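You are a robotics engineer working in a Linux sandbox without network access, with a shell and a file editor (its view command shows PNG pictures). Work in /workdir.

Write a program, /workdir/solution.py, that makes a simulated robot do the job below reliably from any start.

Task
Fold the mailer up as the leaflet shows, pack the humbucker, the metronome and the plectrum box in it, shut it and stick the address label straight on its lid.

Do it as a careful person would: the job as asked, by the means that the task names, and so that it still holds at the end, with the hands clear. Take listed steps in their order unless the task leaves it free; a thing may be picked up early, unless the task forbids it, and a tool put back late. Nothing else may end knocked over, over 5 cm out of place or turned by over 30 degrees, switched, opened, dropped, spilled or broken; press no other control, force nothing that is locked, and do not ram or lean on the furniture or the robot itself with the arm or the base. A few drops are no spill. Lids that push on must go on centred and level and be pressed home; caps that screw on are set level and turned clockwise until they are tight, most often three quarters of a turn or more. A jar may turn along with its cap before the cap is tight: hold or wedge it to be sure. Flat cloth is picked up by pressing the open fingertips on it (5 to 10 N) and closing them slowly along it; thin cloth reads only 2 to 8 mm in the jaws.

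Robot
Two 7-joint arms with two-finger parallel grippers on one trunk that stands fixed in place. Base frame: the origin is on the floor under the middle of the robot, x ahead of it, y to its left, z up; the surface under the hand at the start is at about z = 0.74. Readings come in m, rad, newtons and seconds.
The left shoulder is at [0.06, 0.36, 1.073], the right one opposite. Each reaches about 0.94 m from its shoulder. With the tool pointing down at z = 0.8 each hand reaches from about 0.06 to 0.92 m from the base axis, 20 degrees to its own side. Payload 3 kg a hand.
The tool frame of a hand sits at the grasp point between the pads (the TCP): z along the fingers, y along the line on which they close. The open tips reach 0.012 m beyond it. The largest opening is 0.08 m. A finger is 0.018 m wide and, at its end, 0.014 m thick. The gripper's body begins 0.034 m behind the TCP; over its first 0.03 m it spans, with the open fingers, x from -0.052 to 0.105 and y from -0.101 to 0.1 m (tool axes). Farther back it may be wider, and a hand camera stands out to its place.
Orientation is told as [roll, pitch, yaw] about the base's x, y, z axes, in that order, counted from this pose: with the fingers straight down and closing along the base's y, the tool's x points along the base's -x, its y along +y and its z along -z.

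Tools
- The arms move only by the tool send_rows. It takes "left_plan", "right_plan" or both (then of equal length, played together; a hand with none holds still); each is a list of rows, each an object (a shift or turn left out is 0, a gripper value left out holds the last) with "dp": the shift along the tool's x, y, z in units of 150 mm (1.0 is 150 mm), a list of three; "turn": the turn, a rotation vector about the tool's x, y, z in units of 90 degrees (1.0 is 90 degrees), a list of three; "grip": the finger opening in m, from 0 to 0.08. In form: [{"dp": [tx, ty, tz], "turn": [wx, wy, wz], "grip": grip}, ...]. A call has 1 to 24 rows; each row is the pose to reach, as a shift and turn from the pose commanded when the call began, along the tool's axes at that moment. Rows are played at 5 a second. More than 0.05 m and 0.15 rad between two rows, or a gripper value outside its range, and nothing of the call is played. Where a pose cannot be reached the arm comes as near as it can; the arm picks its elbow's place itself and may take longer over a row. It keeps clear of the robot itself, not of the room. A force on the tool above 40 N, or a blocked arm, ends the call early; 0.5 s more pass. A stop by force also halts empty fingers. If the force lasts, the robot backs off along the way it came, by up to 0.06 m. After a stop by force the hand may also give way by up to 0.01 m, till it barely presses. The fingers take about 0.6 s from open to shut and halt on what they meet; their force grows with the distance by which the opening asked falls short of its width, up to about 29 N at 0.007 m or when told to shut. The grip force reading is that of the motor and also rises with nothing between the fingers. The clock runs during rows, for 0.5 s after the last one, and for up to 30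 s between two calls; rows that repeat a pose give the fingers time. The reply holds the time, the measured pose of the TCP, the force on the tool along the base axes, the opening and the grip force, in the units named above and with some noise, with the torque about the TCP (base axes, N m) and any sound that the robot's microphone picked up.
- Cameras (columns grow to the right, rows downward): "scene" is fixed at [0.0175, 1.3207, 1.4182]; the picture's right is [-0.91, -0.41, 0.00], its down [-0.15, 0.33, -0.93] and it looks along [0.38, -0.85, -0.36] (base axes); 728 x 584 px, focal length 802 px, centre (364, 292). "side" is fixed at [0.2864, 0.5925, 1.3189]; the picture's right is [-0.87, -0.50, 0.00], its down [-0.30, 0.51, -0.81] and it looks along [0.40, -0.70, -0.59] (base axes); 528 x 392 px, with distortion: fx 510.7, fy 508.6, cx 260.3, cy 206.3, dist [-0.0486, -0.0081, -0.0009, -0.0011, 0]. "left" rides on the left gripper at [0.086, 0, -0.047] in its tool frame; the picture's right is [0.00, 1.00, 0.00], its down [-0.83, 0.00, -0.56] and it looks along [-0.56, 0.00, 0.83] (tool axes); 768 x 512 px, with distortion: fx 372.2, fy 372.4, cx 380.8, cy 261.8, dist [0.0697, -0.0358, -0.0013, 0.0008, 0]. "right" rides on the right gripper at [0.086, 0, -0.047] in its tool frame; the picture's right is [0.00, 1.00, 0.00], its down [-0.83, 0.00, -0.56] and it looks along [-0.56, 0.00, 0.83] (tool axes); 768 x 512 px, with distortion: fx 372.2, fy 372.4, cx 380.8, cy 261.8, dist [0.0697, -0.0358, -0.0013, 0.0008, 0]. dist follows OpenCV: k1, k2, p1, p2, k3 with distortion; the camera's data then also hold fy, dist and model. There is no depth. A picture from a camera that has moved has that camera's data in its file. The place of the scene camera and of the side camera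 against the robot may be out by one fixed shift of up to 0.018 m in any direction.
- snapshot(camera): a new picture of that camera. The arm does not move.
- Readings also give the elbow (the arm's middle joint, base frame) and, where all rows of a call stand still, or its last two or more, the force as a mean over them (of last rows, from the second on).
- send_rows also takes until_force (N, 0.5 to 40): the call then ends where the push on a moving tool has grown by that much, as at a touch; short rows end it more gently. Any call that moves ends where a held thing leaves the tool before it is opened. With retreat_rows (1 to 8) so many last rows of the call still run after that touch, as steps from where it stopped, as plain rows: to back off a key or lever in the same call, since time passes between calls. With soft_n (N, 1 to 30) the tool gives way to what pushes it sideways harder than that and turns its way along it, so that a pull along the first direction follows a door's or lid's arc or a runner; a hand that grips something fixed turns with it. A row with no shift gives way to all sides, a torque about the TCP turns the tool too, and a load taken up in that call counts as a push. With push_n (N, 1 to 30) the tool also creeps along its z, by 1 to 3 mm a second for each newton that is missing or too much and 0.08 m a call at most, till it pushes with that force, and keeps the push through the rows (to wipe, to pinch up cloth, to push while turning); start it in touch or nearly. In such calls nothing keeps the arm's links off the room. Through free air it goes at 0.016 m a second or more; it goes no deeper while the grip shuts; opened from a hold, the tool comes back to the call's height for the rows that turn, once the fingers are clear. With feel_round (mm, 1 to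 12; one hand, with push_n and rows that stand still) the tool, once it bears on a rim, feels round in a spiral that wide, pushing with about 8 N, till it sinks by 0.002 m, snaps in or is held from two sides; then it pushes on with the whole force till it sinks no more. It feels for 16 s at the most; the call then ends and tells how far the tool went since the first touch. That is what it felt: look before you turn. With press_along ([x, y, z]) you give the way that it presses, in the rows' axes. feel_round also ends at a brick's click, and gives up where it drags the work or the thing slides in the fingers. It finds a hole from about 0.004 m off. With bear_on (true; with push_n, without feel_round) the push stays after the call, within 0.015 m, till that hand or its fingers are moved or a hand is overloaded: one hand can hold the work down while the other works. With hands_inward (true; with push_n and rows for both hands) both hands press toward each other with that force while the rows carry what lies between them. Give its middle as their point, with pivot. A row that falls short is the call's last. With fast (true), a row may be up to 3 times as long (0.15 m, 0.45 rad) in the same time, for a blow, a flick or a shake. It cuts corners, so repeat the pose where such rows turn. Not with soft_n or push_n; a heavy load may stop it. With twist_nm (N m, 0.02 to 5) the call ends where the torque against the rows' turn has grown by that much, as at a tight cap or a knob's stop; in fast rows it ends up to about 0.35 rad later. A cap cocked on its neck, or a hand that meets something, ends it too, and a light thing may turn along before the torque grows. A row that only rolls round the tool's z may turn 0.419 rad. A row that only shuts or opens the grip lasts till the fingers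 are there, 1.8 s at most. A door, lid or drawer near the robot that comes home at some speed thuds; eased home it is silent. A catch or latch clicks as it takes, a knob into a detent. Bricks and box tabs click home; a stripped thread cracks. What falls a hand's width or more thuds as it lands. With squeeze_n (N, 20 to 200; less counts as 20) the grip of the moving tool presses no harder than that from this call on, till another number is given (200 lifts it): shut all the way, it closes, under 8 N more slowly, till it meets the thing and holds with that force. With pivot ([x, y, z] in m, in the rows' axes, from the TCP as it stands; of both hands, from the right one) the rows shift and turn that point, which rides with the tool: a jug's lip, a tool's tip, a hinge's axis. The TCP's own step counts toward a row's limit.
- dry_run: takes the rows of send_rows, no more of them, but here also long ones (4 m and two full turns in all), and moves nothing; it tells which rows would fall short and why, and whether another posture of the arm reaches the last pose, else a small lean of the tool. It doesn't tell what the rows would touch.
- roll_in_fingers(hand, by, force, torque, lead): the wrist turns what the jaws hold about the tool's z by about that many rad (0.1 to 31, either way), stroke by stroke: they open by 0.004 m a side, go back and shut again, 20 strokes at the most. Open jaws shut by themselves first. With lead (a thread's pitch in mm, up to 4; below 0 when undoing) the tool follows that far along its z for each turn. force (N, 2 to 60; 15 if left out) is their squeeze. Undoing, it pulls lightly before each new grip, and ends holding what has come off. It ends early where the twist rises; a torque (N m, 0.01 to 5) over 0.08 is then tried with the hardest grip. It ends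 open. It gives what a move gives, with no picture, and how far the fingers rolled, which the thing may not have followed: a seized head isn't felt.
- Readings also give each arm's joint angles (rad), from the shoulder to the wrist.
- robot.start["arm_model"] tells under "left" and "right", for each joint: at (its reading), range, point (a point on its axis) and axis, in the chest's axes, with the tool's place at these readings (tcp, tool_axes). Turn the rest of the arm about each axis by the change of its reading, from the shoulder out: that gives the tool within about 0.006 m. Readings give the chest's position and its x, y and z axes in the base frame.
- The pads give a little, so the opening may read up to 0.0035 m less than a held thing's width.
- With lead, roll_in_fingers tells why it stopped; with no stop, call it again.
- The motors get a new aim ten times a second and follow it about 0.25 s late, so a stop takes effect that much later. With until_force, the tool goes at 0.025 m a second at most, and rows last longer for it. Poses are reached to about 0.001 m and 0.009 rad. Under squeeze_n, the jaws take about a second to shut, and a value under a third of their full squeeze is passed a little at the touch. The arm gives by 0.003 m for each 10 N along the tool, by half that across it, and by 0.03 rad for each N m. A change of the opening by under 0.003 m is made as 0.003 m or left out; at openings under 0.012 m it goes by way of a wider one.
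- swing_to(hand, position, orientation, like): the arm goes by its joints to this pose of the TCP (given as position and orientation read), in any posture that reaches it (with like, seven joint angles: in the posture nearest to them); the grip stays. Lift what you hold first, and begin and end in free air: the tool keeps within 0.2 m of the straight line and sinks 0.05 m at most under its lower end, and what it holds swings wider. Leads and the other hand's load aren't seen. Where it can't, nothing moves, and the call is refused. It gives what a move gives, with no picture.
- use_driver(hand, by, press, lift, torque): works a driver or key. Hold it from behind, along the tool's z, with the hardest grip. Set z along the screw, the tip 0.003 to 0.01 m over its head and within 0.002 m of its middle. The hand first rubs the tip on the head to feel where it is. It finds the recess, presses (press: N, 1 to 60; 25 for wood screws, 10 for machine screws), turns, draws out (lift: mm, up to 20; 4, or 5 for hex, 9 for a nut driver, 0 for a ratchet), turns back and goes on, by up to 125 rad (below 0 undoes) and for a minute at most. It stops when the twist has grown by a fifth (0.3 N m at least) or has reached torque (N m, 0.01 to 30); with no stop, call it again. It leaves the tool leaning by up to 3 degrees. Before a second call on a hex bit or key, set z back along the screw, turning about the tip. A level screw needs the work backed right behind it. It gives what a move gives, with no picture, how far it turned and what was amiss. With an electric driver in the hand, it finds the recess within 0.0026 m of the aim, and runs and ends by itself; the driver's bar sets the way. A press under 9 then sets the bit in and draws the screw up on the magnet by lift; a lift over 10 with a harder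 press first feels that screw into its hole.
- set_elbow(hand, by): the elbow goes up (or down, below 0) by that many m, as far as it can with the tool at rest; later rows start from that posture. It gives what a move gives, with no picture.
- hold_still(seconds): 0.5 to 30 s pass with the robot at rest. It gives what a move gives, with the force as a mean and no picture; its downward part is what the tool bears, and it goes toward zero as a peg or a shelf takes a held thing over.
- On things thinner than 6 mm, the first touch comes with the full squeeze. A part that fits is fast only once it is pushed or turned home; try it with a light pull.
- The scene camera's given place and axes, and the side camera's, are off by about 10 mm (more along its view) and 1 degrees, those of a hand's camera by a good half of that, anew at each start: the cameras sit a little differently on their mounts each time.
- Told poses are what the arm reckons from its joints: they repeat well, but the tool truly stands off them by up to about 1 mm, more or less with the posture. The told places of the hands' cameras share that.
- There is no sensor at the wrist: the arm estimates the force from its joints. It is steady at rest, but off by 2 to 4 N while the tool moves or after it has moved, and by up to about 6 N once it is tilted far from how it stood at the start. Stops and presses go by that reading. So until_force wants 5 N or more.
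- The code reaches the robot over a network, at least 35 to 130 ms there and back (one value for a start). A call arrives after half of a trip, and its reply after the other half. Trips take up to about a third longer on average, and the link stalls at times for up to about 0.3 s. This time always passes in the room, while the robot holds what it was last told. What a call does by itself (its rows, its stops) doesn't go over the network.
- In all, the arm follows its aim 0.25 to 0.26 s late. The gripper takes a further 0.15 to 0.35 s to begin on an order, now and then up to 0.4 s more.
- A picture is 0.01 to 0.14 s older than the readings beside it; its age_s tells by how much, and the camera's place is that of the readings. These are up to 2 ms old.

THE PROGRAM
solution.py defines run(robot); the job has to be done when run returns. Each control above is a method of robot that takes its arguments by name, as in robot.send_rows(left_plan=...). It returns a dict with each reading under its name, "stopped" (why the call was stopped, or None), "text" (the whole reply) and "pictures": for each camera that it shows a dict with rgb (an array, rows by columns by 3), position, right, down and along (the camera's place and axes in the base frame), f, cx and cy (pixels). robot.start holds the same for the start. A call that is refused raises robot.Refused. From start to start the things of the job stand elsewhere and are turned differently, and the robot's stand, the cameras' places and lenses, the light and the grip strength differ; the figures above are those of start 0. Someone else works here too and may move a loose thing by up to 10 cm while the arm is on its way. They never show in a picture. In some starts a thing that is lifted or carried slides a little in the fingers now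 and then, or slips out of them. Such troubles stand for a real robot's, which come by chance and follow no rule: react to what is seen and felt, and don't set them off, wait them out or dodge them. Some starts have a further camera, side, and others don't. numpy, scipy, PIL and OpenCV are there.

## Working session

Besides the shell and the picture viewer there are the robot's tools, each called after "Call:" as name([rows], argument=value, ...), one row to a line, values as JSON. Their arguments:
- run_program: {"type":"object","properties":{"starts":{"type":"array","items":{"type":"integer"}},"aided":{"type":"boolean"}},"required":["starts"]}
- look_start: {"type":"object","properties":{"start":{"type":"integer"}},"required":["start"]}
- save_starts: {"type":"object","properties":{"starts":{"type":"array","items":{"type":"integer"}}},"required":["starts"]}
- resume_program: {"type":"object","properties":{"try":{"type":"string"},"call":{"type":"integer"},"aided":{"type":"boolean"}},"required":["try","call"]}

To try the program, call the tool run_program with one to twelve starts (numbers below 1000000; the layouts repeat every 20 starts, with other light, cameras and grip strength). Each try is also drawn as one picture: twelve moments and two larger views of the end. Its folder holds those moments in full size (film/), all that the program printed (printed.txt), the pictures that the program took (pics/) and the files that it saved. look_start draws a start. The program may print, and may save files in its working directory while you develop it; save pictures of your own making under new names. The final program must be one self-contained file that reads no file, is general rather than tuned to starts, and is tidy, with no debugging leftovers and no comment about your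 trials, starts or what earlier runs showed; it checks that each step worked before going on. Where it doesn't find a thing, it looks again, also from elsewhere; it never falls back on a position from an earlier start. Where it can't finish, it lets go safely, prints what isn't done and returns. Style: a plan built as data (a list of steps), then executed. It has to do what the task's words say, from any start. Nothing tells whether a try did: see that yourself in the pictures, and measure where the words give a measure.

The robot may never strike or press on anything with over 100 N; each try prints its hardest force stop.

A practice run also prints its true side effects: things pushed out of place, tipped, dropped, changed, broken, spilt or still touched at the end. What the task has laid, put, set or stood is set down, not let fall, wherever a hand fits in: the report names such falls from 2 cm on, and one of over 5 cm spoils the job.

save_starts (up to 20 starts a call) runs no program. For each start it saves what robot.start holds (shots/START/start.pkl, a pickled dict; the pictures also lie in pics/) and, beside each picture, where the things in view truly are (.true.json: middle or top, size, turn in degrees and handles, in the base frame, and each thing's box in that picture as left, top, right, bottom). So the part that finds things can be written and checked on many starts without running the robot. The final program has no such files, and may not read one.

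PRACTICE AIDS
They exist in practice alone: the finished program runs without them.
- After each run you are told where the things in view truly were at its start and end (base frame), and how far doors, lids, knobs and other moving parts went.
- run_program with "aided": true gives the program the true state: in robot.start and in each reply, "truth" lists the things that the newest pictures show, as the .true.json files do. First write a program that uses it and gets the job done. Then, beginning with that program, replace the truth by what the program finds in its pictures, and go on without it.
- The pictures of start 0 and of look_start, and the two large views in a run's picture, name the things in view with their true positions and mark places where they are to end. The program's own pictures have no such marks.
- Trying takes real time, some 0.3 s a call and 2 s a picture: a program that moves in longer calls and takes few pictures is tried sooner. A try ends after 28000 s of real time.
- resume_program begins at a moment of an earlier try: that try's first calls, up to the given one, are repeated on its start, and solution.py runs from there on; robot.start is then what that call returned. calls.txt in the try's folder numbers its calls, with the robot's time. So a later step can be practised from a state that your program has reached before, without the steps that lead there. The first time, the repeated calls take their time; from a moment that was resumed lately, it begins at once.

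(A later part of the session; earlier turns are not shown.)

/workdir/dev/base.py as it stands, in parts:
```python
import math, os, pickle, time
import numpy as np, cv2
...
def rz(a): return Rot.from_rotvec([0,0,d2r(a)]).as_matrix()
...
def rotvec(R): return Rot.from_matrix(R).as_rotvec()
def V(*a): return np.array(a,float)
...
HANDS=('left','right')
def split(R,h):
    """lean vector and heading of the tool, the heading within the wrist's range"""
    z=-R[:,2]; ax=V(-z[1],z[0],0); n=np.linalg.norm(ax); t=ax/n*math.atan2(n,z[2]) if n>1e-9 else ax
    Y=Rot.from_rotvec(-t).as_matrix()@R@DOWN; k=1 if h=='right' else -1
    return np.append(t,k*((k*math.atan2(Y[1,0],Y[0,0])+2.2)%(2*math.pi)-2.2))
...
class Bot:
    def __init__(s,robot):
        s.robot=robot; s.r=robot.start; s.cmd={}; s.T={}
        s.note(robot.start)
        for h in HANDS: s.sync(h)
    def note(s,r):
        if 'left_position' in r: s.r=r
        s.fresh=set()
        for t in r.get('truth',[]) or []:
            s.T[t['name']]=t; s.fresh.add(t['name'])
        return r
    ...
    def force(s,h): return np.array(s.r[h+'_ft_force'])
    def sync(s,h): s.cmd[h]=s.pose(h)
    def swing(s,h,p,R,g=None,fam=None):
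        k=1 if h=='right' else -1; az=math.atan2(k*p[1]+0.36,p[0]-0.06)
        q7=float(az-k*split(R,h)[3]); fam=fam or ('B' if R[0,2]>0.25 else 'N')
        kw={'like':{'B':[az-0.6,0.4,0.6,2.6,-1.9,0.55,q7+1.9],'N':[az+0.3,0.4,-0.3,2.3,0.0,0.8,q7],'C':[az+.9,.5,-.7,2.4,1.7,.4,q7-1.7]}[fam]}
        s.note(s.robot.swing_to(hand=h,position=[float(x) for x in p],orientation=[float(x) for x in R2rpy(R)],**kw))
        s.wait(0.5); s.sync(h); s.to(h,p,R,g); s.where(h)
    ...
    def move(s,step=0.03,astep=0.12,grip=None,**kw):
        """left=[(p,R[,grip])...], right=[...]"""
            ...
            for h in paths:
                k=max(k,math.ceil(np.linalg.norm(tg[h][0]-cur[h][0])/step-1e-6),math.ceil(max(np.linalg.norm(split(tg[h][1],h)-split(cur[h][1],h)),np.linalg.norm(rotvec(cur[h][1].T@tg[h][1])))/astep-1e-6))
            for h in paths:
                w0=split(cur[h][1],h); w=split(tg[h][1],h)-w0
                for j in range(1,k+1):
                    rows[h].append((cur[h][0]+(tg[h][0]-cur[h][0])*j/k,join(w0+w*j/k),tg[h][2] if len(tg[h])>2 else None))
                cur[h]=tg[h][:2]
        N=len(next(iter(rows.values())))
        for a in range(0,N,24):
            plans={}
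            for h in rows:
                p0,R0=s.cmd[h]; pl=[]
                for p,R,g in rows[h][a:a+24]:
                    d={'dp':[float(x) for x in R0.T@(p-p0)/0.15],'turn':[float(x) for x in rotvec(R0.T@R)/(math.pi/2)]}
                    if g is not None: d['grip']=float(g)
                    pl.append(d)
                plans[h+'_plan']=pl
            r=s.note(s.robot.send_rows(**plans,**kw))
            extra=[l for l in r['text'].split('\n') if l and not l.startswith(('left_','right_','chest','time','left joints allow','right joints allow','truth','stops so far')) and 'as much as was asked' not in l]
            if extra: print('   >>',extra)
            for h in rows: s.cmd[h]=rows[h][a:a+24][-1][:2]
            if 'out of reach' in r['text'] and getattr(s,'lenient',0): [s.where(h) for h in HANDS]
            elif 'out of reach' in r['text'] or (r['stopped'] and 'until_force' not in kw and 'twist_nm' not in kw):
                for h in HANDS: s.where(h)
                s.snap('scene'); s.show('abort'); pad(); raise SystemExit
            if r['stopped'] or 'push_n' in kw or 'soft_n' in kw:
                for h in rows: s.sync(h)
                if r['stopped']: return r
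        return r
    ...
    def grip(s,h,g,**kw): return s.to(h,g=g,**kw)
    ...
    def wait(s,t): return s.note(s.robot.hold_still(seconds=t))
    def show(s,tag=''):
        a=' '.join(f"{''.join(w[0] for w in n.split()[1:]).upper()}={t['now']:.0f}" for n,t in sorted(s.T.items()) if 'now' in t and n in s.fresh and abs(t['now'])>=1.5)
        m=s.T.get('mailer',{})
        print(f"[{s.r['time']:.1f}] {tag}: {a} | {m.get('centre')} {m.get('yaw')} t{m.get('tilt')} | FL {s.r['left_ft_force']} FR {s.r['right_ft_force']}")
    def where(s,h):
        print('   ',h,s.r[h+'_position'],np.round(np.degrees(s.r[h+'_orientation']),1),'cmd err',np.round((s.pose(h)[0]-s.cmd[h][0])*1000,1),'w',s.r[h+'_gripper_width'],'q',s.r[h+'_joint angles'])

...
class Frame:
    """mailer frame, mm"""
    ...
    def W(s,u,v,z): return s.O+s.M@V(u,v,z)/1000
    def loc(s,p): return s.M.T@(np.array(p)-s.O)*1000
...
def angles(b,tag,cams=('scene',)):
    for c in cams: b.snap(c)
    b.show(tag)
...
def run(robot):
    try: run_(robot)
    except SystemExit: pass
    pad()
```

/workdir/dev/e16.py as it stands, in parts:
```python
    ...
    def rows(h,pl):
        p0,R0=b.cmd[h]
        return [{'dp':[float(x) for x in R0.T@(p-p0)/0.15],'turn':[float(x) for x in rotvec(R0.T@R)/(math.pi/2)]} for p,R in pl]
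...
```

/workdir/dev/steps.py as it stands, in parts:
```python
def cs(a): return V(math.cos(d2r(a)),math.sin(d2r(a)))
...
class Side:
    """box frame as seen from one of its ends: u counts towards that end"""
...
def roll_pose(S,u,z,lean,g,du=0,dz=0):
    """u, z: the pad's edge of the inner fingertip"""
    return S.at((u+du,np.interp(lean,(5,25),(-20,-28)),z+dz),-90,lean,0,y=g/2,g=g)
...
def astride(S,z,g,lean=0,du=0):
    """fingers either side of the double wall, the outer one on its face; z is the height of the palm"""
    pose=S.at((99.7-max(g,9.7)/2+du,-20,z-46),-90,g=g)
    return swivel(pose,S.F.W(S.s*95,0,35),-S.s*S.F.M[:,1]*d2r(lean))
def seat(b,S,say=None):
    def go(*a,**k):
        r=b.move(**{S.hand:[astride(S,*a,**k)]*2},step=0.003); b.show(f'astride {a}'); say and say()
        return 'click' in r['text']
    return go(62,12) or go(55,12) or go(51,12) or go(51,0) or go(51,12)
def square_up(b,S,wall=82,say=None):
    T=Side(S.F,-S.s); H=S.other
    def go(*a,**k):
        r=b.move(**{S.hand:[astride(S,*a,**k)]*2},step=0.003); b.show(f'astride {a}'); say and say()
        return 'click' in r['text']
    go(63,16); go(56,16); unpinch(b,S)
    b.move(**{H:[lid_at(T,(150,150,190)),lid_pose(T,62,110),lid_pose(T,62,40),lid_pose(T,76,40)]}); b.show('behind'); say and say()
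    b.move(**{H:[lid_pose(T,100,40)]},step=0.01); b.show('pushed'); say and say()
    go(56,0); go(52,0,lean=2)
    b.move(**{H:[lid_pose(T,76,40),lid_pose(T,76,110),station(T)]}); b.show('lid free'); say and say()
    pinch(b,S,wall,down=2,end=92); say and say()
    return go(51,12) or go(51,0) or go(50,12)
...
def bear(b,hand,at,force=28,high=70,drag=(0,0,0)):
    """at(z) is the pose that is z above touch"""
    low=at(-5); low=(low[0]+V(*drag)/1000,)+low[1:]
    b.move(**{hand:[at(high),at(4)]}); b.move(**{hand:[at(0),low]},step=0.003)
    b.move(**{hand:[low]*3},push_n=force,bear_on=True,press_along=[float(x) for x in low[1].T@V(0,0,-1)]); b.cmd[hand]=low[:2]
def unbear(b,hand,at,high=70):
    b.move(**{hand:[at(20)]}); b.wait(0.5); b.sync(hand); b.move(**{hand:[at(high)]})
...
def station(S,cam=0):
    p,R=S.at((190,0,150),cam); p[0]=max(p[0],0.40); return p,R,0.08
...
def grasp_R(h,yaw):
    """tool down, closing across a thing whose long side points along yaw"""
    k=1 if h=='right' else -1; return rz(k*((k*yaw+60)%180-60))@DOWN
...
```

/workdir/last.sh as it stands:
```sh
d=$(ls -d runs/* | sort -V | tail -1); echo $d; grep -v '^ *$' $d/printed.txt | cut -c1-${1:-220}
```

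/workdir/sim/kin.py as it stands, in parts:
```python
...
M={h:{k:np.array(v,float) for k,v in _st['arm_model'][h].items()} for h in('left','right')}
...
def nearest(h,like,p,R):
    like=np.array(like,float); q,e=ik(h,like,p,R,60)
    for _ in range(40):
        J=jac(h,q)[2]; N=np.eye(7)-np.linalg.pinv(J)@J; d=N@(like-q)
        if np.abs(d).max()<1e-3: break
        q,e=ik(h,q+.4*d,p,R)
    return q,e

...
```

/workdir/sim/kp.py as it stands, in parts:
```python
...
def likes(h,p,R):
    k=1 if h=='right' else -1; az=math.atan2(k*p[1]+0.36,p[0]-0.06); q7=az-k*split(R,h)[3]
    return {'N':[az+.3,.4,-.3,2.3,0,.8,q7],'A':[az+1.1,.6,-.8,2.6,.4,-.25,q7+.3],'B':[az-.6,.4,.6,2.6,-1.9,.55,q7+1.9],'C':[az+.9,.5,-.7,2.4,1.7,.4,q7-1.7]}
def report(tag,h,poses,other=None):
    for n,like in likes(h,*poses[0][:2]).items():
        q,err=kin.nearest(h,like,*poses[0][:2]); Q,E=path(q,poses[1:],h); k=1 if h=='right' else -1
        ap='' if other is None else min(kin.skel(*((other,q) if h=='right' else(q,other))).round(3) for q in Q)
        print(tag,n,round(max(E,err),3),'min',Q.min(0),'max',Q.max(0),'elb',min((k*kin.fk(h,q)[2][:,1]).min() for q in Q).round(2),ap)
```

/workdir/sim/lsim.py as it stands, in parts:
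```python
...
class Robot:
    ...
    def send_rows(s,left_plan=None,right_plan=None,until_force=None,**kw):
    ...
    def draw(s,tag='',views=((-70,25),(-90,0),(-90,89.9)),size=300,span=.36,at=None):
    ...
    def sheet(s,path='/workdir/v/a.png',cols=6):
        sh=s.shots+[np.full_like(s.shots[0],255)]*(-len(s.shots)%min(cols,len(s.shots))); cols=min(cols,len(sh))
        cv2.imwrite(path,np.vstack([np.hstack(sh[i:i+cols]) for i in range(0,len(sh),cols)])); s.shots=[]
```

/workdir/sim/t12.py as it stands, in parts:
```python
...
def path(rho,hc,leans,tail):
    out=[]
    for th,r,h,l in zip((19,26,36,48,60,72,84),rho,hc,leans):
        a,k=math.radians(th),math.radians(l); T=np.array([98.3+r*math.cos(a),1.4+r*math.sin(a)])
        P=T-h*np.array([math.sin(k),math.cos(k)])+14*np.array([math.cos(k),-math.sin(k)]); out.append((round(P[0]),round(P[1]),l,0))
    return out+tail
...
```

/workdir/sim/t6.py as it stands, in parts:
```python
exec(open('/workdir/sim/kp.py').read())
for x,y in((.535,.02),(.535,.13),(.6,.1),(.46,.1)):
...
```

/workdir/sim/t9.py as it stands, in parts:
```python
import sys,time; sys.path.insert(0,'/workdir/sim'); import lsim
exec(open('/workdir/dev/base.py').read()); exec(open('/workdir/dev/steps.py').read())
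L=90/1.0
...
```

```bash
cd /workdir && python - <<'E'
s=open('dev/base.py').read()
old=s[s.index("        for a in range(0,N,24):"):s.index("            if 'out of reach' in r['text'] and getattr")]
new='''        a=-24
        while a+24<N:
            a+=24; plans={}
            for h in rows:
                p0,R0=s.cmd[h]; pl=[]
                for p,R,g in rows[h][a:a+24]:
                    d={'dp':[float(x) for x in R0.T@(p-p0)/0.15],'turn':[float(x) for x in rotvec(R0.T@R)/(math.pi/2)]}
                    if g is not None: d['grip']=float(g)
                    pl.append(d)
                plans[h+'_plan']=pl
            r=s.note(s.robot.send_rows(**plans,**kw))
            extra=[l for l in r['text'].split('\\n') if l and not l.startswith(('left_','right_','chest','time','left joints allow','right joints allow','truth','stops so far')) and 'as much as was asked' not in l]
            if extra: print('   >>',extra)
            if 'click' in r['text']: s.clicks+=1
            if r['stopped'] and 'left the tool' in r['stopped']:
                for h in HANDS:
                    rows.setdefault(h,[s.cmd[h]+(None,)]*N); s.sync(h)
                a+=int(re.search(r'row (\\d+)',r['text']).group(1))-1-24; continue
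            for h in rows: s.cmd[h]=rows[h][a:a+24][-1][:2]
'''
s=s.replace(old,new).replace("import math, os,","import re, math, os,").replace("s.cmd={}; s.T={}","s.cmd={}; s.T={}; s.clicks=0")
open('dev/base.py','w').write(s)
E
cat > dev/e27.py <<'E'
def run_(robot):
    b=Bot(robot); F=Frame(V(.535,0.13,.74),rz(-90)); S=Side(F,1); b.lenient=1; b.cmd['left']=(b.cmd['left'][0]-V(0,0,0),b.cmd['left'][1])
    def go(u,z,lean=0):
        r=b.move(right=[roll_pose(S,u,z,lean,105-u)],step=0.003); b.show(f'{u} {z}')
    for a in ((72,22),(68,15),(76,16),(80,18),(84,20),(88,22),(91,23)): go(*a)
    for a in ((69,11),(60,11),(55,11),(52,11)):
        r=b.move(right=[astride(S,*a)]*2,step=0.003); b.show(f'astride {a}')
        if b.clicks: break
    angles(b,'seated')
E
cat dev/base.py dev/steps.py dev/e27.py > solution.py
```

```text
(no output)
```

Call:
resume_program(try="041_start1", call=224, aided=true)

```text
start 1: the program ran to its end; ended at 350 s after 10 calls; force stops 0; side effects: po mailer front is still touched; po mailer right side is still touched; picture: runs/043_start1/film.png
truly, at the start (base frame, m): mailer middle [0.521, -0.018, 0.741], turned -91.0 degrees; humbucker middle [0.586, 0.333, 0.75], turned 125.0 degrees; mailer inside top [0.525, -0.018, 0.743], turned -91.0 degrees; metronome middle [0.635, 0.217, 0.749], turned 26.0 degrees; plectrum box middle [0.737, 0.342, 0.749], turned 141.0 degrees; address label middle [0.647, -0.33, 0.816], turned -109.0 degrees; power lead middle [0.575, 0.472, 0.742]; power plug middle [0.687, 0.451, 0.745], turned 90.0 degrees; power plug middle [0.687, 0.493, 0.745], turned 90.0 degrees; patch lead middle [0.573, 0.558, 0.743]; patch plug middle [0.694, 0.537, 0.746], turned 90.0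 degrees; mailer right back ear middle [0.594, -0.137, 0.741], turned to 0.0 degrees (shut 90.0, open 0.0); mailer right wall top middle [0.517, -0.172, 0.741], turned to 0.0 degrees (shut 90.0, open 0.0); mailer right inner wall middle [0.516, -0.201, 0.741], turned to 0.0 degrees (shut 90.0, open 0.0); mailer right lid wing middle [0.673, -0.128, 0.741], turned to 0.0 degrees (shut 90.0, open 0.0); patch plug middle [0.694, 0.579, 0.746], turned 90.0 degrees
truly, at the end (base frame, m): mailer middle [0.536, 0.131, 0.742], turned -90.0 degrees; humbucker middle [0.75, 0.249, 0.75], turned -180.0 degrees; metronome middle [0.75, 0.169, 0.749], turned 0.0 degrees; plectrum box middle [0.737, 0.342, 0.749], turned 141.0 degrees; address label middle [0.647, -0.33, 0.816], turned -109.0 degrees; mailer right front ear middle [0.507, 0.036, 0.767], turned to 89.5 degrees (shut 90.0, open 0.0); mailer right inner wall middle [0.536, 0.039, 0.77], turned to 98.2 degrees (shut 90.0, open 0.0); mailer right outer wall middle [0.536, 0.032, 0.768], turned to 89.9 degrees (shut 90.0, open 0.0); mailer right wall top middle [0.536, 0.036, 0.795], turned to 80.9 degrees (shut 90.0, open 0.0); mailer left wall top middle [0.536, 0.226, 0.795], turned to 90.2 degrees (shut 90.0, open 0.0); mailer left outer wall middle [0.536, 0.229, 0.768], turned to 89.5 degrees (shut 90.0, open 0.0); mailer front wall middle [0.485, 0.131, 0.768], turned to 89.9 degrees (shut 90.0, open 0.0); mailer right lid wing middle [0.587, 0.025, 0.845], turned to 7.2 degrees (shut 90.0, open 0.0); mailer back wall middle [0.588, 0.131, 0.768], turned to 89.2 degrees (shut 90.0, open 0.0); mailer left lid wing middle [0.589, 0.237, 0.845], turned to -1.3 degrees (shut 90.0, open 0.0); mailer lid middle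 [0.589, 0.131, 0.844], turned to -0.3 degrees (shut 90.0, open 0.0)
truly, parts that move: mailer right back ear turns from 90 (shut) to 0 (open) degrees: 0 at the start, 0 to 0 on the way, 0 at the end; mailer right wall top turns from 90 (shut) to 0 (open) degrees: 0 at the start, 0 to 99 on the way, 80.9 at the end; mailer right inner wall turns from 90 (shut) to 0 (open) degrees: 0 at the start, 0 to 99.2 on the way, 98.2 at the end; mailer right lid wing turns from 90 (shut) to 0 (open) degrees: 0 at the start, 0 to 7.2 on the way, 7.2 at the end; mailer right front ear turns from 90 (shut) to 0 (open) degrees: 89.8 at the start, 89.4 to 89.8 on the way, 89.5 at the end; mailer right outer wall turns from 90 (shut) to 0 (open) degrees: 90.3 at the start, 88.7 to 90.3 on the way, 89.9 at the end; mailer left inner wall turns from 90 (shut) to 0 (open) degrees: 89 at the start, 89 to 89 on the way, 89 at the end; mailer left wall top turns from 90 (shut) to 0 (open) degrees: 90.3 at the start, 90.2 to 90.3 on the way, 90.2 at the end
```

```bash
cd /workdir && ./last.sh 230 | grep -v "^    \(left\|right\)"
```

```text
runs/043_start1
[340.0] 72 22: BW=88 FW=90 LIW=89 LOW=90 LWT=90 RFE=89 RIW=54 RLW=7 ROW=89 RWT=98 | [0.537, 0.13, 0.742] -90.0 t0 | FL [-2.4, 3.6, 14.9] FR [-0.7, 0.7, 2.1]
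[341.2] 68 15: BW=88 FW=90 LIW=89 LOW=90 LWT=90 RFE=89 RIW=55 RLW=7 ROW=89 RWT=98 | [0.537, 0.13, 0.742] -90.0 t0 | FL [-2.1, 4.0, 14.2] FR [0.5, 1.7, 2.7]
[342.1] 76 16: BW=88 FW=90 LIW=89 LOW=90 LWT=90 RFE=89 RIW=61 RLW=7 ROW=89 RWT=98 | [0.537, 0.13, 0.741] -90.0 t0 | FL [-2.2, 2.7, 14.8] FR [1.0, 3.7, 0.3]
[343.3] 80 18: BW=88 FW=90 LIW=89 LOW=90 LWT=90 RFE=89 RIW=62 RLW=7 ROW=89 RWT=98 | [0.536, 0.127, 0.741] -90.0 t0 | FL [-1.0, -1.3, 13.5] FR [-0.5, 5.7, -1.3]
[344.6] 84 20: BW=88 FW=90 LIW=89 LOW=90 LWT=90 RFE=89 RIW=72 RLW=7 ROW=89 RWT=90 | [0.536, 0.126, 0.742] -90.0 t0 | FL [-0.5, -3.6, 14.3] FR [-0.4, 5.7, 0.1]
   >> ['stopped in row 1 (right hand): the held thing left the tool; the commanded pose is now the measured one']
[346.9] 88 22: BW=88 FW=90 LIW=89 LOW=90 LWT=90 RFE=89 RIW=99 RLW=7 ROW=90 RWT=80 | [0.536, 0.13, 0.742] -90.0 t0 | FL [-1.5, -0.5, 1.5] FR [0.0, -0.7, 0.5]
   >> ['heard: click']
[348.9] 91 23: BW=89 FW=90 LIW=89 LOW=90 LWT=90 RFE=89 RIW=99 RLW=7 ROW=90 RWT=80 | [0.536, 0.13, 0.742] -90.0 t0 | FL [-2.0, -1.3, 1.4] FR [1.2, 1.2, 0.4]
[350.0] astride (69, 11): BW=89 FW=90 LIW=89 LOW=90 LWT=90 RFE=90 RIW=98 RLW=7 ROW=90 RWT=81 | [0.536, 0.131, 0.741] -90.0 t0 | FL [-2.0, 1.8, 1.7] FR [1.6, -2.0, 0.6]
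[350.0] seated: BW=89 FW=90 LIW=89 LOW=90 LWT=90 RFE=90 RIW=98 RLW=7 ROW=90 RWT=81 | [0.536, 0.131, 0.741] -90.0 t0 | FL [-2.0, 1.8, 1.7] FR [1.6, -2.0, 0.6]
```

```bash
cd /workdir && python - <<'E'
s=open('dev/steps.py').read()
a=s.index("def seat(b,S"); z=s.index("def square_up")
s=s[:a]+'''def seat(b,S,say=None):
    b.move(**{S.hand:[roll_pose(S,u,z,0,105-u) for u,z in((72,22),(68,15),(76,16),(80,18),(84,20),(88,22),(91,23))]},step=0.003); b.show('pushed out')
    b.move(**{S.hand:[astride(S,69,11),astride(S,55,11),astride(S,52,11)]},step=0.003); b.show('palm')
    return b.clicks
'''+s[z:]
s+='''
def pack_item(b,F,name,u):
    h='left'; t=b.T[name]; R=grasp_R(h,t['yaw']); off=9 if name=='humbucker' else 8
    p=V(*t['centre'][:2],0.761)+R[:,0]*off/1000; up=V(0,0,0.07); at=lambda v,z:F.at((u,v,z),F.R(-90))
    b.move(left=[(V(*b.cmd[h][0][:2],0.93),b.cmd[h][1]),(V(*p[:2],0.93),R,0.06),(p+up/2,R),(p,R)],step=0.045); b.grip(h,0); b.where(h)
    b.move(left=[(p+up,R),F.at((-190,-30,79),F.R(-90)),at(-30,79),at(-5,72),at(-5,25)]); b.move(left=[at(-5,12.2)],step=0.004); b.show('set '+name)
    b.grip(h,b.r['left_gripper_width']+0.006); b.move(left=[at(-5,30),at(-30,79),F.at((-190,-30,110),F.R(-90))])
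def spread(b,F):
    at=lambda v,z,g:F.at((0,v,z),F.R(-90))+(g/1000,)
    b.move(left=[at(-30,90,0),at(-3,40,0),at(-3,13,0)]); b.move(left=[at(-3,13,g) for g in(12,24,36,48,48,42)]); b.move(left=[at(-3,40,42),at(-30,79,42),F.at((-190,-30,110),F.R(-90))]); b.show('spread')
def front_hold(S): return lambda z: S.at((-50,-51.5,54.4+z),-90,20,-120,g=40)
def wing_pose(S,a,gap=0,d=31,h=47):
    R=S.R(-70,52,-22); e=cs(-a); n=V(-e[1],e[0],0); c=V(87+d*e[0],51.5+d*e[1],54.3+h)
    m=(S.F.M.T@R).T@(n*V(S.s,1,1)); reach=9*abs(m[0])+14*abs(m[1])+max(18*m[2],0)
    return S.at(c+n*(1.4+gap+reach),-70,52,-22,g=0)
def fold_wing(b,S,top=160,dwell=4,draw=None):
    b.swing(S.hand,*S.at((200,20,150),-70,52,-22,g=0))
    b.move(**{S.hand:[wing_pose(S,0,12,70),wing_pose(S,0,12)]}); draw and draw('w0')
    for a0,a1 in((0,30),(30,60),(60,100),(100,top)):
        b.move(**{S.hand:[wing_pose(S,a) for a in np.linspace(a0,a1,5)[1:]]}); b.show(f'wing {a1}'); draw and draw(f'w{a1}')
    b.wait(dwell); b.show('wing top'); b.where(S.hand)
    b.move(**{S.hand:[wing_pose(S,a) for a in np.linspace(top,80,5)[1:]]+[wing_pose(S,80,50)]}); b.show('wing'); b.swing(S.hand,*station(S))
def lid_point(lam,r,out=0):
    """point r along the lid from its hinge and out above its mid plane, the lid closed by lam"""
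    e=cs(90+lam); return V(51.5,54.3)+r*e+out*V(e[1],-e[0])
def fork(S,vz,lean,g,finger=0,u=0,back=0):
    """closing across the lid's edge; finger +1 aims the pad of the finger behind, -1 of the one in front"""
    return S.at((u,*vz),0,lean,-90,y=finger*g/2,g=g,back=back)
def fold_tuck(b,S,dwell=4,draw=None):
    H=S.hand; top=lid_point(0,99.7); on=lambda T,s,out=0: top+s*cs(90+T)+out*cs(T)
    b.swing(H,*fork(S,(42,235),0,50),fam='C'); b.move(**{H:[fork(S,(45,176),0,50)]}); b.move(**{H:[fork(S,(50,176),0,0)]*5}); b.show('tuck pinched'); b.where(H)
    b.move(**{H:[fork(S,on(T,22)-(0,1),T,0) for T in np.linspace(0,65,8)]}); b.wait(1); b.show('tuck turned'); draw and draw('t65'); b.where(H)
    b.move(**{H:[fork(S,on(35,22),35,0)]}); b.move(**{H:[fork(S,on(35,22),35,30)]*3+[fork(S,on(35,62),35,30)]}); b.show('tuck free')
    def at(T,up=0):
        if T<=90: v,z=on(T,46)+(7,1.4+up)
        else: v,z=on(T,np.interp(T,(90,130),(39,33)),1.4)
        return fork(S,(v,z),0,max(54.5-v,6),-1)
    b.move(**{H:[at(38,12)]}); draw and draw('t above')
    for a0,a1 in((38,90),(90,130),(130,165)):
        b.move(**{H:[at(T) for T in np.linspace(a0,a1,6)[1:]]}); b.show(f'tuck {a1}'); draw and draw(f't{a1}')
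    b.move(**{H:[fork(S,(50,121),0,0)]*4}); b.wait(dwell); b.show('tuck flat'); b.where(H)
def shut(b,S,draw=None):
    H=S.hand
    b.move(**{H:[fork(S,lid_point(a,66,-1.4),a,0) for a in np.linspace(0,45,7)]}); b.show('lid 45'); draw and draw('l45'); b.where(H)
    def at(lam,T,lean=25,s=24):
        B=lid_point(lam,99.7)+s*cs(90+lam+T)+1.4*cs(lam+T); y=cs(lean); n=cs(lam)
        g=(lid_point(lam,0,1.4)-B)@n/(y@n); return fork(S,B,lean,g,-1)
    b.move(**{H:[at(45,150,40),at(48,125,32),at(52,114)]},step=0.006); b.show('tuck out'); draw and draw('l52')
    for lam,T,s in((60,113,24),(66,112,22),(72,108,16)):
        b.move(**{H:[at(lam,T,25,s)]},step=0.005); b.show(f'lid {lam}'); draw and draw(f'l{lam}')
    b.where(H)
    for lam in(74,82,88,91):
        b.move(**{H:[fork(S,lid_point(lam,70,1.4),np.interp(lam,(74,88),(20,0)),60,1)]},step=0.005); b.show(f'lid {lam}')
    draw and draw('shut'); b.wait(3); b.show('held shut'); b.move(**{H:[fork(S,(-20,110),0,60,1)]},step=0.01); b.wait(3); b.show('let go')
'''
open('dev/steps.py','w').write(s)
E
cat > sim/t13.py <<'E'
import sys,time; sys.path.insert(0,'/workdir/sim'); import lsim
exec(open('/workdir/dev/base.py').read()); exec(open('/workdir/dev/steps.py').read())
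rest={'front wall':90,'back wall':89,'lid':6}
for n in('left','right'): rest.update({n+x:89.7 for x in(' front ear',' back ear',' outer wall',' wall top',' inner wall')})
Y=0.03
r=lsim.Robot((0.535,Y,-90),edge=0.45,rest=rest,feeder=(0.66,-0.33,-109),items={'humbucker':(.75,.249,180),'metronome':(.75,.169,0),'plectrum box':(.737,.342,141)}); F=Frame(V(.535,Y,.74),rz(-90)); b=Bot(r); t0=time.time()
for n,u in(('metronome',-58),('plectrum box',57),('humbucker',0)):
    a=r.m.joint(n).qposadr[0]; r.d.qpos[a:a+7]=[*F.W(u,4,14),1,0,0,0]
r.run(.3)
def show(tag):
    T=b.T; a=lambda n:round(T['mailer '+n]['now']); m=T['mailer']
    print(tag,'L',a('lid'),'T',a('tuck flap'),'W',a('left lid wing'),a('right lid wing'),F.loc(m['centre']).round(1),m['yaw'],m['tilt'],b.force('left'),b.force('right'))
b.show=show; b.where=lambda h:None
try:
    for k in(-1,1):
        S=Side(F,k); b.swing(S.hand,*station(S)); b.swing(S.other,*front_hold(S)(70),fam='N'); bear(b,S.other,front_hold(S),22)
        fold_wing(b,S,draw=r.draw if k>0 else None); unbear(b,S.other,front_hold(S)); b.swing(S.other,*station(Side(F,-k)))
    r.sheet('/workdir/v/b.png')
    fold_tuck(b,S,draw=r.draw); shut(b,S,draw=r.draw)
except SystemExit: r.draw('abort')
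print(time.time()-t0); r.sheet(cols=6)
E
timeout 500 python sim/t13.py 2>&1 | cut -c1-200 | sed 's/np.float64//g'
```

```text
   ?? t=11.5 {'left q6': -0.58}
   ?? t=12.5 {'left q6': -0.58}
   ?? t=13.9 {'left q6': -0.49}
wing 30 L 12 T 0 W 6 0 [-1.4 -2.8  1.7] -88.1 0 [ 1.4  2.7 -0.6] [-4.6 -0.3 21.1]
wing 60 L 15 T 0 W 16 0 [-2.9 -6.5  1.5] -85.7 0 [1.7 2.5 1.1] [-3.3 -1.8 22.3]
   !! t=17.1 {('left lid wing', 'left:body'): (11.2), ('right:box', 'tuck flap'): (1.5)}
wing 100 L 34 T -1 W 2 0 [-2.6 -6.9  4.2] -85.2 2 [ 3.4 12.1  2.6] [-4.5 -5.5 20.7]
   !! t=17.8 {('right:box', 'tuck flap'): (4.4), ('left lid wing', 'left:body'): (27.1)}
   >> ['left force passed its limit [11.7597 38.0895 11.5682]']
abort L 30 T 0 W 4 0 [ 2.3 -5.5  4. ] -86.5 2 [ 3.8  8.8 -0.3] [ -6.2 -11.3  19. ]
4.628410577774048
```

```bash
cd /workdir && cat sim/kin.py sim/kp.py; python -c "
import sys; sys.path.insert(0,'sim'); import kin; print(kin.M['left']['range'].T)"
```

```text
import pickle, numpy as np
from scipy.spatial.transform import Rotation as Rot
_st=pickle.load(open('/workdir/shots/1/start.pkl','rb')); CHEST=np.array([0,0,1.073])
M={h:{k:np.array(v,float) for k,v in _st['arm_model'][h].items()} for h in('left','right')}
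def rod(w):
    a=np.linalg.norm(w)
    if a<1e-12: return np.eye(3)
    k=w/a; K=np.array([[0,-k[2],k[1]],[k[2],0,-k[0]],[-k[1],k[0],0]]); return np.eye(3)+np.sin(a)*K+(1-np.cos(a))*K@K
def fk(h,q):
    m=M[h]; R=np.eye(3); t=CHEST.copy(); P=[];A=[]
    for i in range(7):
        p=R@m['point'][i]+t; a=R@m['axis'][i]; a=a/np.linalg.norm(a); P.append(p);A.append(a)
        Q=rod(a*(q[i]-m['at'][i])); R=Q@R; t=Q@(t-p)+p
    return R@m['tcp']+t,R@m['tool_axes'].T,np.array(P),np.array(A)
def jac(h,q):
    p,R,P,A=fk(h,q); return p,R,np.vstack([np.cross(A,p-P).T,A.T])
def ik(h,q,p,R,n=12):
    q=np.array(q,float); lo,hi=M[h]['range'].T
    for _ in range(n):
        p0,R0,J=jac(h,q); e=np.r_[p-p0,Rot.from_matrix(R@R0.T).as_rotvec()]
        if np.abs(e).max()<1e-4: break
        dq=J.T@np.linalg.solve(J@J.T+1e-4*np.eye(6),e); s=((q+dq<lo)|(q+dq>hi))
        if s.any(): J[:,s]=0; dq=J.T@np.linalg.solve(J@J.T+1e-4*np.eye(6),e)
        q=np.clip(q+dq*min(1,.3/np.abs(dq).max()),lo,hi)
    return q,np.abs(e).max()
def balls(h,q):
    p,R,P,A=fk(h,q); z=R[:,2]; f=p-.1034*z; u=(P[3]-P[4]); u=A[4]*np.sign(A[4]@u); w=-A[5]; o=P[6]-P[5]; o-=z*(o@z)
    B=[('w',f-z*t,.046) for t in(.02,.06,.1,.145)]+[('l6',P[5]+w*t,.048) for t in(-.01,.0)]+[('l6',P[5]+o*.5,.048)]
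    B+=[('bulge',P[5]-w*t,.05) for t in(.05,.08)]+[('bulge',P[5]-w*a+u*t,r) for a,t,r in((.09,.05,.04),(.085,.1,.037),(.06,.15,.04),(.02,.2,.055),(0,.25,.06),(0,.31,.06))]+[('elbow',P[3],.08)]
    B+=[('hand',p+R@np.array([0,y,-.066]),.036) for y in(-.068,-.034,0,.034,.068)]+[('cam',p+R@np.array([.094,0,-.058]),.02)]
    return [b[0] for b in B],np.array([b[1] for b in B]),np.array([b[2] for b in B])
def apart(ql,qr,names=False):
    n,a,ra=balls('left',ql); _,b,rb=balls('right',qr); D=np.linalg.norm(a[:,None]-b[None],axis=2)-ra[:,None]-rb[None]; D[-6:,-6:]=1
    i,j=np.unravel_index(D.argmin(),D.shape); return (round(float(D.min()),3),n[i],n[j]) if names else D.min()
def nearest(h,like,p,R):
    like=np.array(like,float); q,e=ik(h,like,p,R,60)
    for _ in range(40):
        J=jac(h,q)[2]; N=np.eye(7)-np.linalg.pinv(J)@J; d=N@(like-q)
        if np.abs(d).max()<1e-3: break
        q,e=ik(h,q+.4*d,p,R)
    return q,e

def skel(ql,qr):
    out=[]
    for h,q in(('left',ql),('right',qr)):
        p,R,P,A=fk(h,q); z=R[:,2]; K=[P[3],P[4],p-.2104*z,p-.1034*z]
        out.append(np.vstack([np.linspace(a,b,6) for a,b in zip(K,K[1:])]))
    return np.linalg.norm(out[0][:,None]-out[1][None],axis=2).min()
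import sys,time; sys.path.insert(0,'/workdir/sim'); import kin
exec(open('/workdir/dev/base.py').read()); exec(open('/workdir/dev/steps.py').read())
np.set_printoptions(precision=2)
def path(q,poses,h='right'):
    out=[]; cur=kin.fk(h,q)[:2]; E=0
    for P in poses:
        a,c=split(cur[1],h),split(P[1],h); n=int(max(np.linalg.norm(P[0]-cur[0])/.01,np.abs(c-a).max()/.05))+1
        for t in np.linspace(0,1,n+1)[1:]:
            q,e=kin.ik(h,q,cur[0]+(P[0]-cur[0])*t,join(a+(c-a)*t)); out.append(q); E=max(E,e)
        cur=P[:2]
    return np.array(out),E
def likes(h,p,R):
    k=1 if h=='right' else -1; az=math.atan2(k*p[1]+0.36,p[0]-0.06); q7=az-k*split(R,h)[3]
    return {'N':[az+.3,.4,-.3,2.3,0,.8,q7],'A':[az+1.1,.6,-.8,2.6,.4,-.25,q7+.3],'B':[az-.6,.4,.6,2.6,-1.9,.55,q7+1.9],'C':[az+.9,.5,-.7,2.4,1.7,.4,q7-1.7]}
def report(tag,h,poses,other=None):
    for n,like in likes(h,*poses[0][:2]).items():
        q,err=kin.nearest(h,like,*poses[0][:2]); Q,E=path(q,poses[1:],h); k=1 if h=='right' else -1
        ap='' if other is None else min(kin.skel(*((other,q) if h=='right' else(q,other))).round(3) for q in Q)
        print(tag,n,round(max(E,err),3),'min',Q.min(0),'max',Q.max(0),'elb',min((k*kin.fk(h,q)[2][:,1]).min() for q in Q).round(2),ap)
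[[-2.86234 -1.72788 -2.86234  0.10472 -2.86234 -0.57596 -3.64774]
 [ 2.86234  1.72788  2.86234  3.03687  2.86234  3.12414  2.07694]]
```

```bash
cd /workdir && cat > /tmp/k1.py <<'E'
exec(open('/workdir/sim/kp.py').read())
F=Frame(V(.535,0.0,.74),rz(-90)); S=Side(F,1); T=Side(F,-1)
hold=T.at((15,51,165),0,28,0); qo,_=kin.nearest('left',likes('left',*hold)['N'],*hold); print('hold',qo)
for n in 'NABC': print(n,kin.nearest('left',likes('left',*hold)[n],*hold))
for cam,lean,to in((-70,52,-22),(-70,42,-28),(-60,45,-25),(-90,45,-25),(90,45,-25)):
    report(f'{cam} {lean} {to}','right',[S.at(p,cam,lean,to) for p in((200,20,150),(125,65,100),(100,15,100),(55,30,100))],qo)
print('tuck')
top=lid_point(0,99.7); on=lambda T,s,out=0: top+s*cs(90+T)+out*cs(T)
for cam in(0,180):
  report(f'tuck {cam}','right',[S.at((0,*vz),cam,l,-90) for vz,l in(((45,235),0),((45,176),0),(on(65,22),65),((20,180),0),((50,121),0),(lid_point(45,66),45),((-40,70),25))])
E
python /tmp/k1.py
```

```text
hold [ 0.57  0.37 -0.05  2.05  0.81  0.62 -1.7 ]
N (array([ 0.57,  0.37, -0.05,  2.05,  0.81,  0.62, -1.7 ]), np.float64(2.0352690699902424e-07))
A (array([ 1.01,  0.43, -0.53,  2.03,  1.03,  0.75, -1.81]), np.float64(5.693102726781514e-05))
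B (array([-0.73,  1.19,  1.35,  2.03, -1.06,  0.77, -0.51]), np.float64(3.688017424629332e-05))
C (array([ 1.33,  0.57, -0.91,  2.01,  1.23,  0.91, -1.89]), np.float64(9.954516613509465e-05))
-70 52 -22 N 0.0 min [ 0.48  0.21 -0.32  2.22  1.68  0.66 -1.72] max [ 0.62  0.43 -0.17  2.43  1.99  0.79 -1.62] elb -0.36 0.236
-70 52 -22 A 0.0 min [ 1.91 -1.05 -2.03  2.38  0.04 -0.29 -0.61] max [ 2.44 -0.95 -1.86  2.58  0.12 -0.02 -0.56] elb -0.6 0.236
-70 52 -22 B 0.0 min [-0.86  0.76  0.68  1.95 -2.05 -0.5   1.37] max [-0.59  1.18  0.99  2.17 -1.97 -0.02  1.51] elb -0.58 0.236
-70 52 -22 C 0.0 min [ 0.95  0.28 -0.81  2.24  1.73  0.82 -1.65] max [ 1.07  0.53 -0.63  2.43  2.05  0.95 -1.58] elb -0.36 0.236
-70 42 -28 N 0.0 min [ 0.54  0.17 -0.28  2.2   1.61  0.41 -1.63] max [ 0.69  0.42 -0.14  2.43  1.9   0.55 -1.52] elb -0.36 0.216
-70 42 -28 A 0.0 min [-0.33  0.5   0.27  2.03 -1.8  -0.56  0.96] max [-0.14  0.7   0.41  2.33 -1.14 -0.38  1.46] elb -0.42 0.216
-70 42 -28 B 0.0 min [-0.68  0.58  0.54  1.97 -2.09 -0.43  1.62] max [-0.41  0.87  0.86  2.16 -2.01 -0.06  1.69] elb -0.51 0.216
-70 42 -28 C 0.0 min [ 1.04  0.24 -0.82  2.22  1.66  0.59 -1.55] max [ 1.16  0.51 -0.64  2.43  1.95  0.71 -1.47] elb -0.36 0.216
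-60 45 -25 N 0.0 min [ 0.52  0.18 -0.3   2.21  1.62  0.49 -1.82] max [ 0.66  0.42 -0.15  2.43  1.92  0.64 -1.71] elb -0.36 0.223
-60 45 -25 A 0.0 min [-0.54  0.57  0.42  1.99 -1.87 -0.55  0.69] max [-0.3   0.79  0.65  2.33 -1.12 -0.3   1.32] elb -0.47 0.223
-60 45 -25 B 0.0 min [-0.73  0.63  0.57  1.95 -2.07 -0.46  1.37] max [-0.45  0.95  0.89  2.16 -2.   -0.06  1.47] elb -0.53 0.223
-60 45 -25 C 0.0 min [ 1.01  0.25 -0.82  2.22  1.67  0.67 -1.75] max [ 1.13  0.52 -0.64  2.43  1.97  0.79 -1.67] elb -0.36 0.223
-90 45 -25 N 0.0 min [ 0.52  0.18 -0.29  2.21  1.62  0.49 -1.3 ] max [ 0.66  0.42 -0.15  2.43  1.92  0.64 -1.19] elb -0.36 0.223
-90 45 -25 A 0.0 min [-1.17  0.8   0.95  2.38 -0.24 -0.27  0.07] max [-0.55  0.88  1.23  2.58 -0.09 -0.03  0.16] elb -0.57 0.223
-90 45 -25 B 0.0 min [-0.73  0.63  0.57  1.95 -2.07 -0.46  1.89] max [-0.45  0.95  0.89  2.16 -2.   -0.06  2.  ] elb -0.53 0.223
-90 45 -25 C 0.0 min [ 1.01  0.25 -0.82  2.22  1.67  0.67 -1.22] max [ 1.13  0.52 -0.64  2.43  1.97  0.79 -1.15] elb -0.36 0.223
90 45 -25 N 0.0 min [-1.17  0.81  0.93  2.37 -0.33 -0.27 -3.01] max [-0.54  0.88  1.21  2.58 -0.17 -0.03 -2.92] elb -0.57 0.223
90 45 -25 A 0.0 min [-0.54  0.57  0.42  1.99 -1.87 -0.55 -1.93] max [-0.3   0.79  0.65  2.33 -1.12 -0.3  -1.3 ] elb -0.47 0.223
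90 45 -25 B 0.0 min [-0.73  0.63  0.57  1.95 -2.07 -0.46 -1.25] max [-0.45  0.95  0.89  2.16 -2.   -0.06 -1.14] elb -0.53 0.223
90 45 -25 C 0.064 min [ 1.72  1.73 -1.6   2.32  2.43  1.63 -3.65] max [ 1.89  1.73 -1.42  2.5   2.57  1.86 -3.62] elb -0.36 0.223
tuck
tuck 0 N 0.0 min [ 0.82  0.32 -1.34  1.85 -0.65 -0.32 -1.08] max [ 1.99  1.29 -0.24  2.37  0.17  0.95  0.19] elb -0.36 
tuck 0 A 0.0 min [ 1.21  0.45 -1.09  1.84  0.29 -0.33 -1.3 ] max [ 1.92  1.14 -0.67  2.35  0.62  0.99 -0.72] elb -0.36 
tuck 0 B 0.0 min [-0.45  0.55  0.9   1.79 -2.21  0.74 -0.44] max [-0.16  0.95  1.3   2.27 -0.88  1.23  0.81] elb -0.46 
tuck 0 C 0.126 min [ 0.39  0.58 -1.28  1.54  0.86 -0.57 -3.65] max [ 2.01  1.39  0.38  2.17  2.86  1.21 -1.48] elb -0.36 
tuck 180 N 0.0 min [ 0.93  0.37 -1.06  1.84  0.16 -0.37  1.74] max [ 1.86  1.07 -0.35  2.3   0.94  0.95  2.08] elb -0.36 
tuck 180 A 0.0 min [ 1.26  0.46 -1.07  1.84  0.32 -0.38  1.74] max [ 1.86  1.07 -0.72  2.3   0.95  0.99  2.06] elb -0.36 
tuck 180 B 0.0 min [ 0.93  0.37 -1.06  1.84  0.16 -0.37  1.74] max [ 1.86  1.07 -0.36  2.3   0.94  0.95  2.08] elb -0.36 
tuck 180 C 0.117 min [ 0.45  0.59 -1.28  1.53  0.86 -0.57 -0.73] max [2.01 1.39 0.26 2.16 2.86 1.21 1.67] elb -0.36 /workdir/sim/kin.py:24: RuntimeWarning: divide by zero encountered in scalar divide
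  q=np.clip(q+dq*min(1,.3/np.abs(dq).max()),lo,hi)
```

```bash
cd /workdir && python - <<'E'
s=open('dev/steps.py').read()
a=s.index("def front_hold"); z=s.index("def lid_point")
s=s[:a]+'''def tuck_hold(S,v=50,g=None,back=0,down=0):
    return S.at((-8,v,168-down),180,28,180,g=g,back=back)
def hold_tuck(b,S):
    H=S.other
    b.swing(H,*tuck_hold(S,43,50,70),fam='C'); b.move(**{H:[tuck_hold(S,45,50)]}); b.move(**{H:[tuck_hold(S,51.5,0)]*5}); b.show('tuck pinched'); b.where(H)
    b.move(**{H:[tuck_hold(S,51.5,down=4.5)]},step=0.002); b.show('pressed')
def free_tuck(b,S):
    H=S.other; b.move(**{H:[tuck_hold(S,51.5)]}); b.move(**{H:[tuck_hold(S,47,40)]*3+[tuck_hold(S,47,40,70)]}); b.swing(H,*station(Side(S.F,-S.s)))
WING=(-70,52,-24)
def wing_pose(S,a,gap=0,d=31,h=50):
    R=S.R(*WING); e=cs(-a); n=V(-e[1],e[0],0); c=V(87+d*e[0],51.5+d*e[1],54.3+h)
    m=(S.F.M.T@R).T@(n*V(S.s,1,1)); reach=9*abs(m[0])+7*abs(m[1])+max(18*m[2],0)
    return S.at(c+n*(1.4+gap+reach),*WING,y=17,g=20)
def fold_wing(b,S,top=160,dwell=4,draw=None):
    b.swing(S.hand,*S.at((200,20,150),*WING,g=20),fam='C')
    b.move(**{S.hand:[wing_pose(S,0,12,70),wing_pose(S,0,12)]}); draw and draw('w0')
    for a0,a1 in((0,30),(30,60),(60,100),(100,top)):
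        b.move(**{S.hand:[wing_pose(S,a) for a in np.linspace(a0,a1,5)[1:]]}); b.show(f'wing {a1}'); draw and draw(f'w{a1}')
    b.wait(dwell); b.show('wing top'); b.where(S.hand)
    b.move(**{S.hand:[wing_pose(S,a) for a in np.linspace(top,80,5)[1:]]+[wing_pose(S,80,50)]}); b.show('wing'); b.swing(S.hand,*station(S))
'''+s[z:]
s=s.replace("b.swing(H,*fork(S,(42,235),0,50),fam='C')","b.swing(H,*fork(S,(42,235),0,50),fam='N')")
open('dev/steps.py','w').write(s)
s=open('sim/t13.py').read()
s=s.replace("b.swing(S.other,*front_hold(S)(70),fam='N'); bear(b,S.other,front_hold(S),22)","hold_tuck(b,S)").replace("unbear(b,S.other,front_hold(S)); b.swing(S.other,*station(Side(F,-k)))","free_tuck(b,S)").replace("    fold_tuck(","    S=Side(F,-1); fold_tuck(")
open('sim/t13.py','w').write(s)
E
timeout 500 python sim/t13.py 2>&1 | cut -c1-200 | sed 's/np.float64//g'
```

```text
   !! t=6.8 {('right:body', 'tuck flap'): (21.5)}
   !! t=8.1 {('right:body', 'tuck flap'): (10.3)}
tuck pinched L 6 T -1 W 0 0 [-1.9 -2.1  1.5] -89.8 0 [0. 0. 0.] [ 0.  -0.1  6.8]
   !! t=8.9 {('right:body', 'tuck flap'): (8.3)}
pressed L 6 T -1 W 0 0 [-1.9 -2.   1.5] -89.8 0 [0. 0. 0.] [-0.3 -0.5 20.3]
   !! t=10.6 {('right:body', 'tuck flap'): (9.4)}
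   !! t=11.1 {('right:body', 'tuck flap'): (9.7)}
   !! t=11.6 {('right:body', 'tuck flap'): (10.0)}
   !! t=13.0 {('right:body', 'tuck flap'): (10.6)}
   !! t=14.1 {('right:body', 'tuck flap'): (11.1)}
wing 30 L 6 T -1 W 33 0 [-1.8 -2.2  1.5] -89.7 0 [ 2.8  0.4 -0.2] [-1.6  0.7 17.6]
   !! t=15.1 {('right:body', 'tuck flap'): (11.8)}
wing 60 L 5 T -1 W 56 0 [-0.4 -4.5  1.5] -88.2 0 [3.8 1.7 1. ] [-2.4 -0.7 16.1]
   !! t=16.2 {('right:body', 'tuck flap'): (13.7)}
wing 100 L 4 T 0 W 98 0 [ 1.2 -6.4  1.6] -87.0 0 [2.8 6.7 0.8] [-2.2 -1.7 18.5]
   !! t=17.2 {('right:body', 'tuck flap'): (12.9)}
wing 160 L 11 T -1 W 148 0 [ 0.1 -2.   4.8] -89.7 4 [-3.4  9.3 -0.1] [ 2.7 -6.6 18.1]
   !! t=17.8 {('right:body', 'tuck flap'): (12.3)}
wing top L 9 T -1 W 148 0 [-0.2 -1.6  3.7] -90.0 3 [-5.5  5.4 -1.7] [ 4.3 -5.1 17.4]
   !! t=19.2 {('right:body', 'tuck flap'): (12.5)}
wing L 6 T -1 W 87 0 [-0.3 -1.7  1.4] -90.0 0 [0. 0. 0.] [-0.1 -4.3 15.1]
   !! t=20.9 {('right:body', 'tuck flap'): (12.8)}
   !! t=21.4 {('right:body', 'tuck flap'): (12.9)}
   !! t=21.9 {('right:body', 'tuck flap'): (12.9)}
   !! t=22.3 {('right:body', 'tuck flap'): (12.9)}
   !! t=23.8 {('right:body', 'tuck flap'): (10.6)}
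   !! t=32.8 {('left:body', 'tuck flap'): (30.9)}
   !! t=34.1 {('left:body', 'tuck flap'): (10.0)}
tuck pinched L 5 T 0 W 87 0 [ 0.8 -4.   1.5] -90.3 0 [-0.2  0.7  6.6] [0. 0. 0.]
   !! t=35.0 {('left:body', 'tuck flap'): (8.4)}
pressed L 5 T 0 W 87 0 [ 0.8 -4.   1.5] -90.2 0 [-0.2  0.2 18.8] [0. 0. 0.]
   !! t=36.7 {('left:body', 'tuck flap'): (9.5)}
   !! t=37.2 {('left:body', 'tuck flap'): (9.8)}
   !! t=37.6 {('left:body', 'tuck flap'): (10.0)}
   !! t=38.6 {('left:body', 'tuck flap'): (10.5), ('feeder', 'right:body'): (63.0)}
   >> ['right force passed its limit [-53.4295  14.1437  51.393 ]']
abort L 5 T 0 W 87 0 [ 0.8 -3.9  1.5] -90.2 0 [-0.2 -0.9 16.4] [0. 0. 0.]
7.8459954261779785
```

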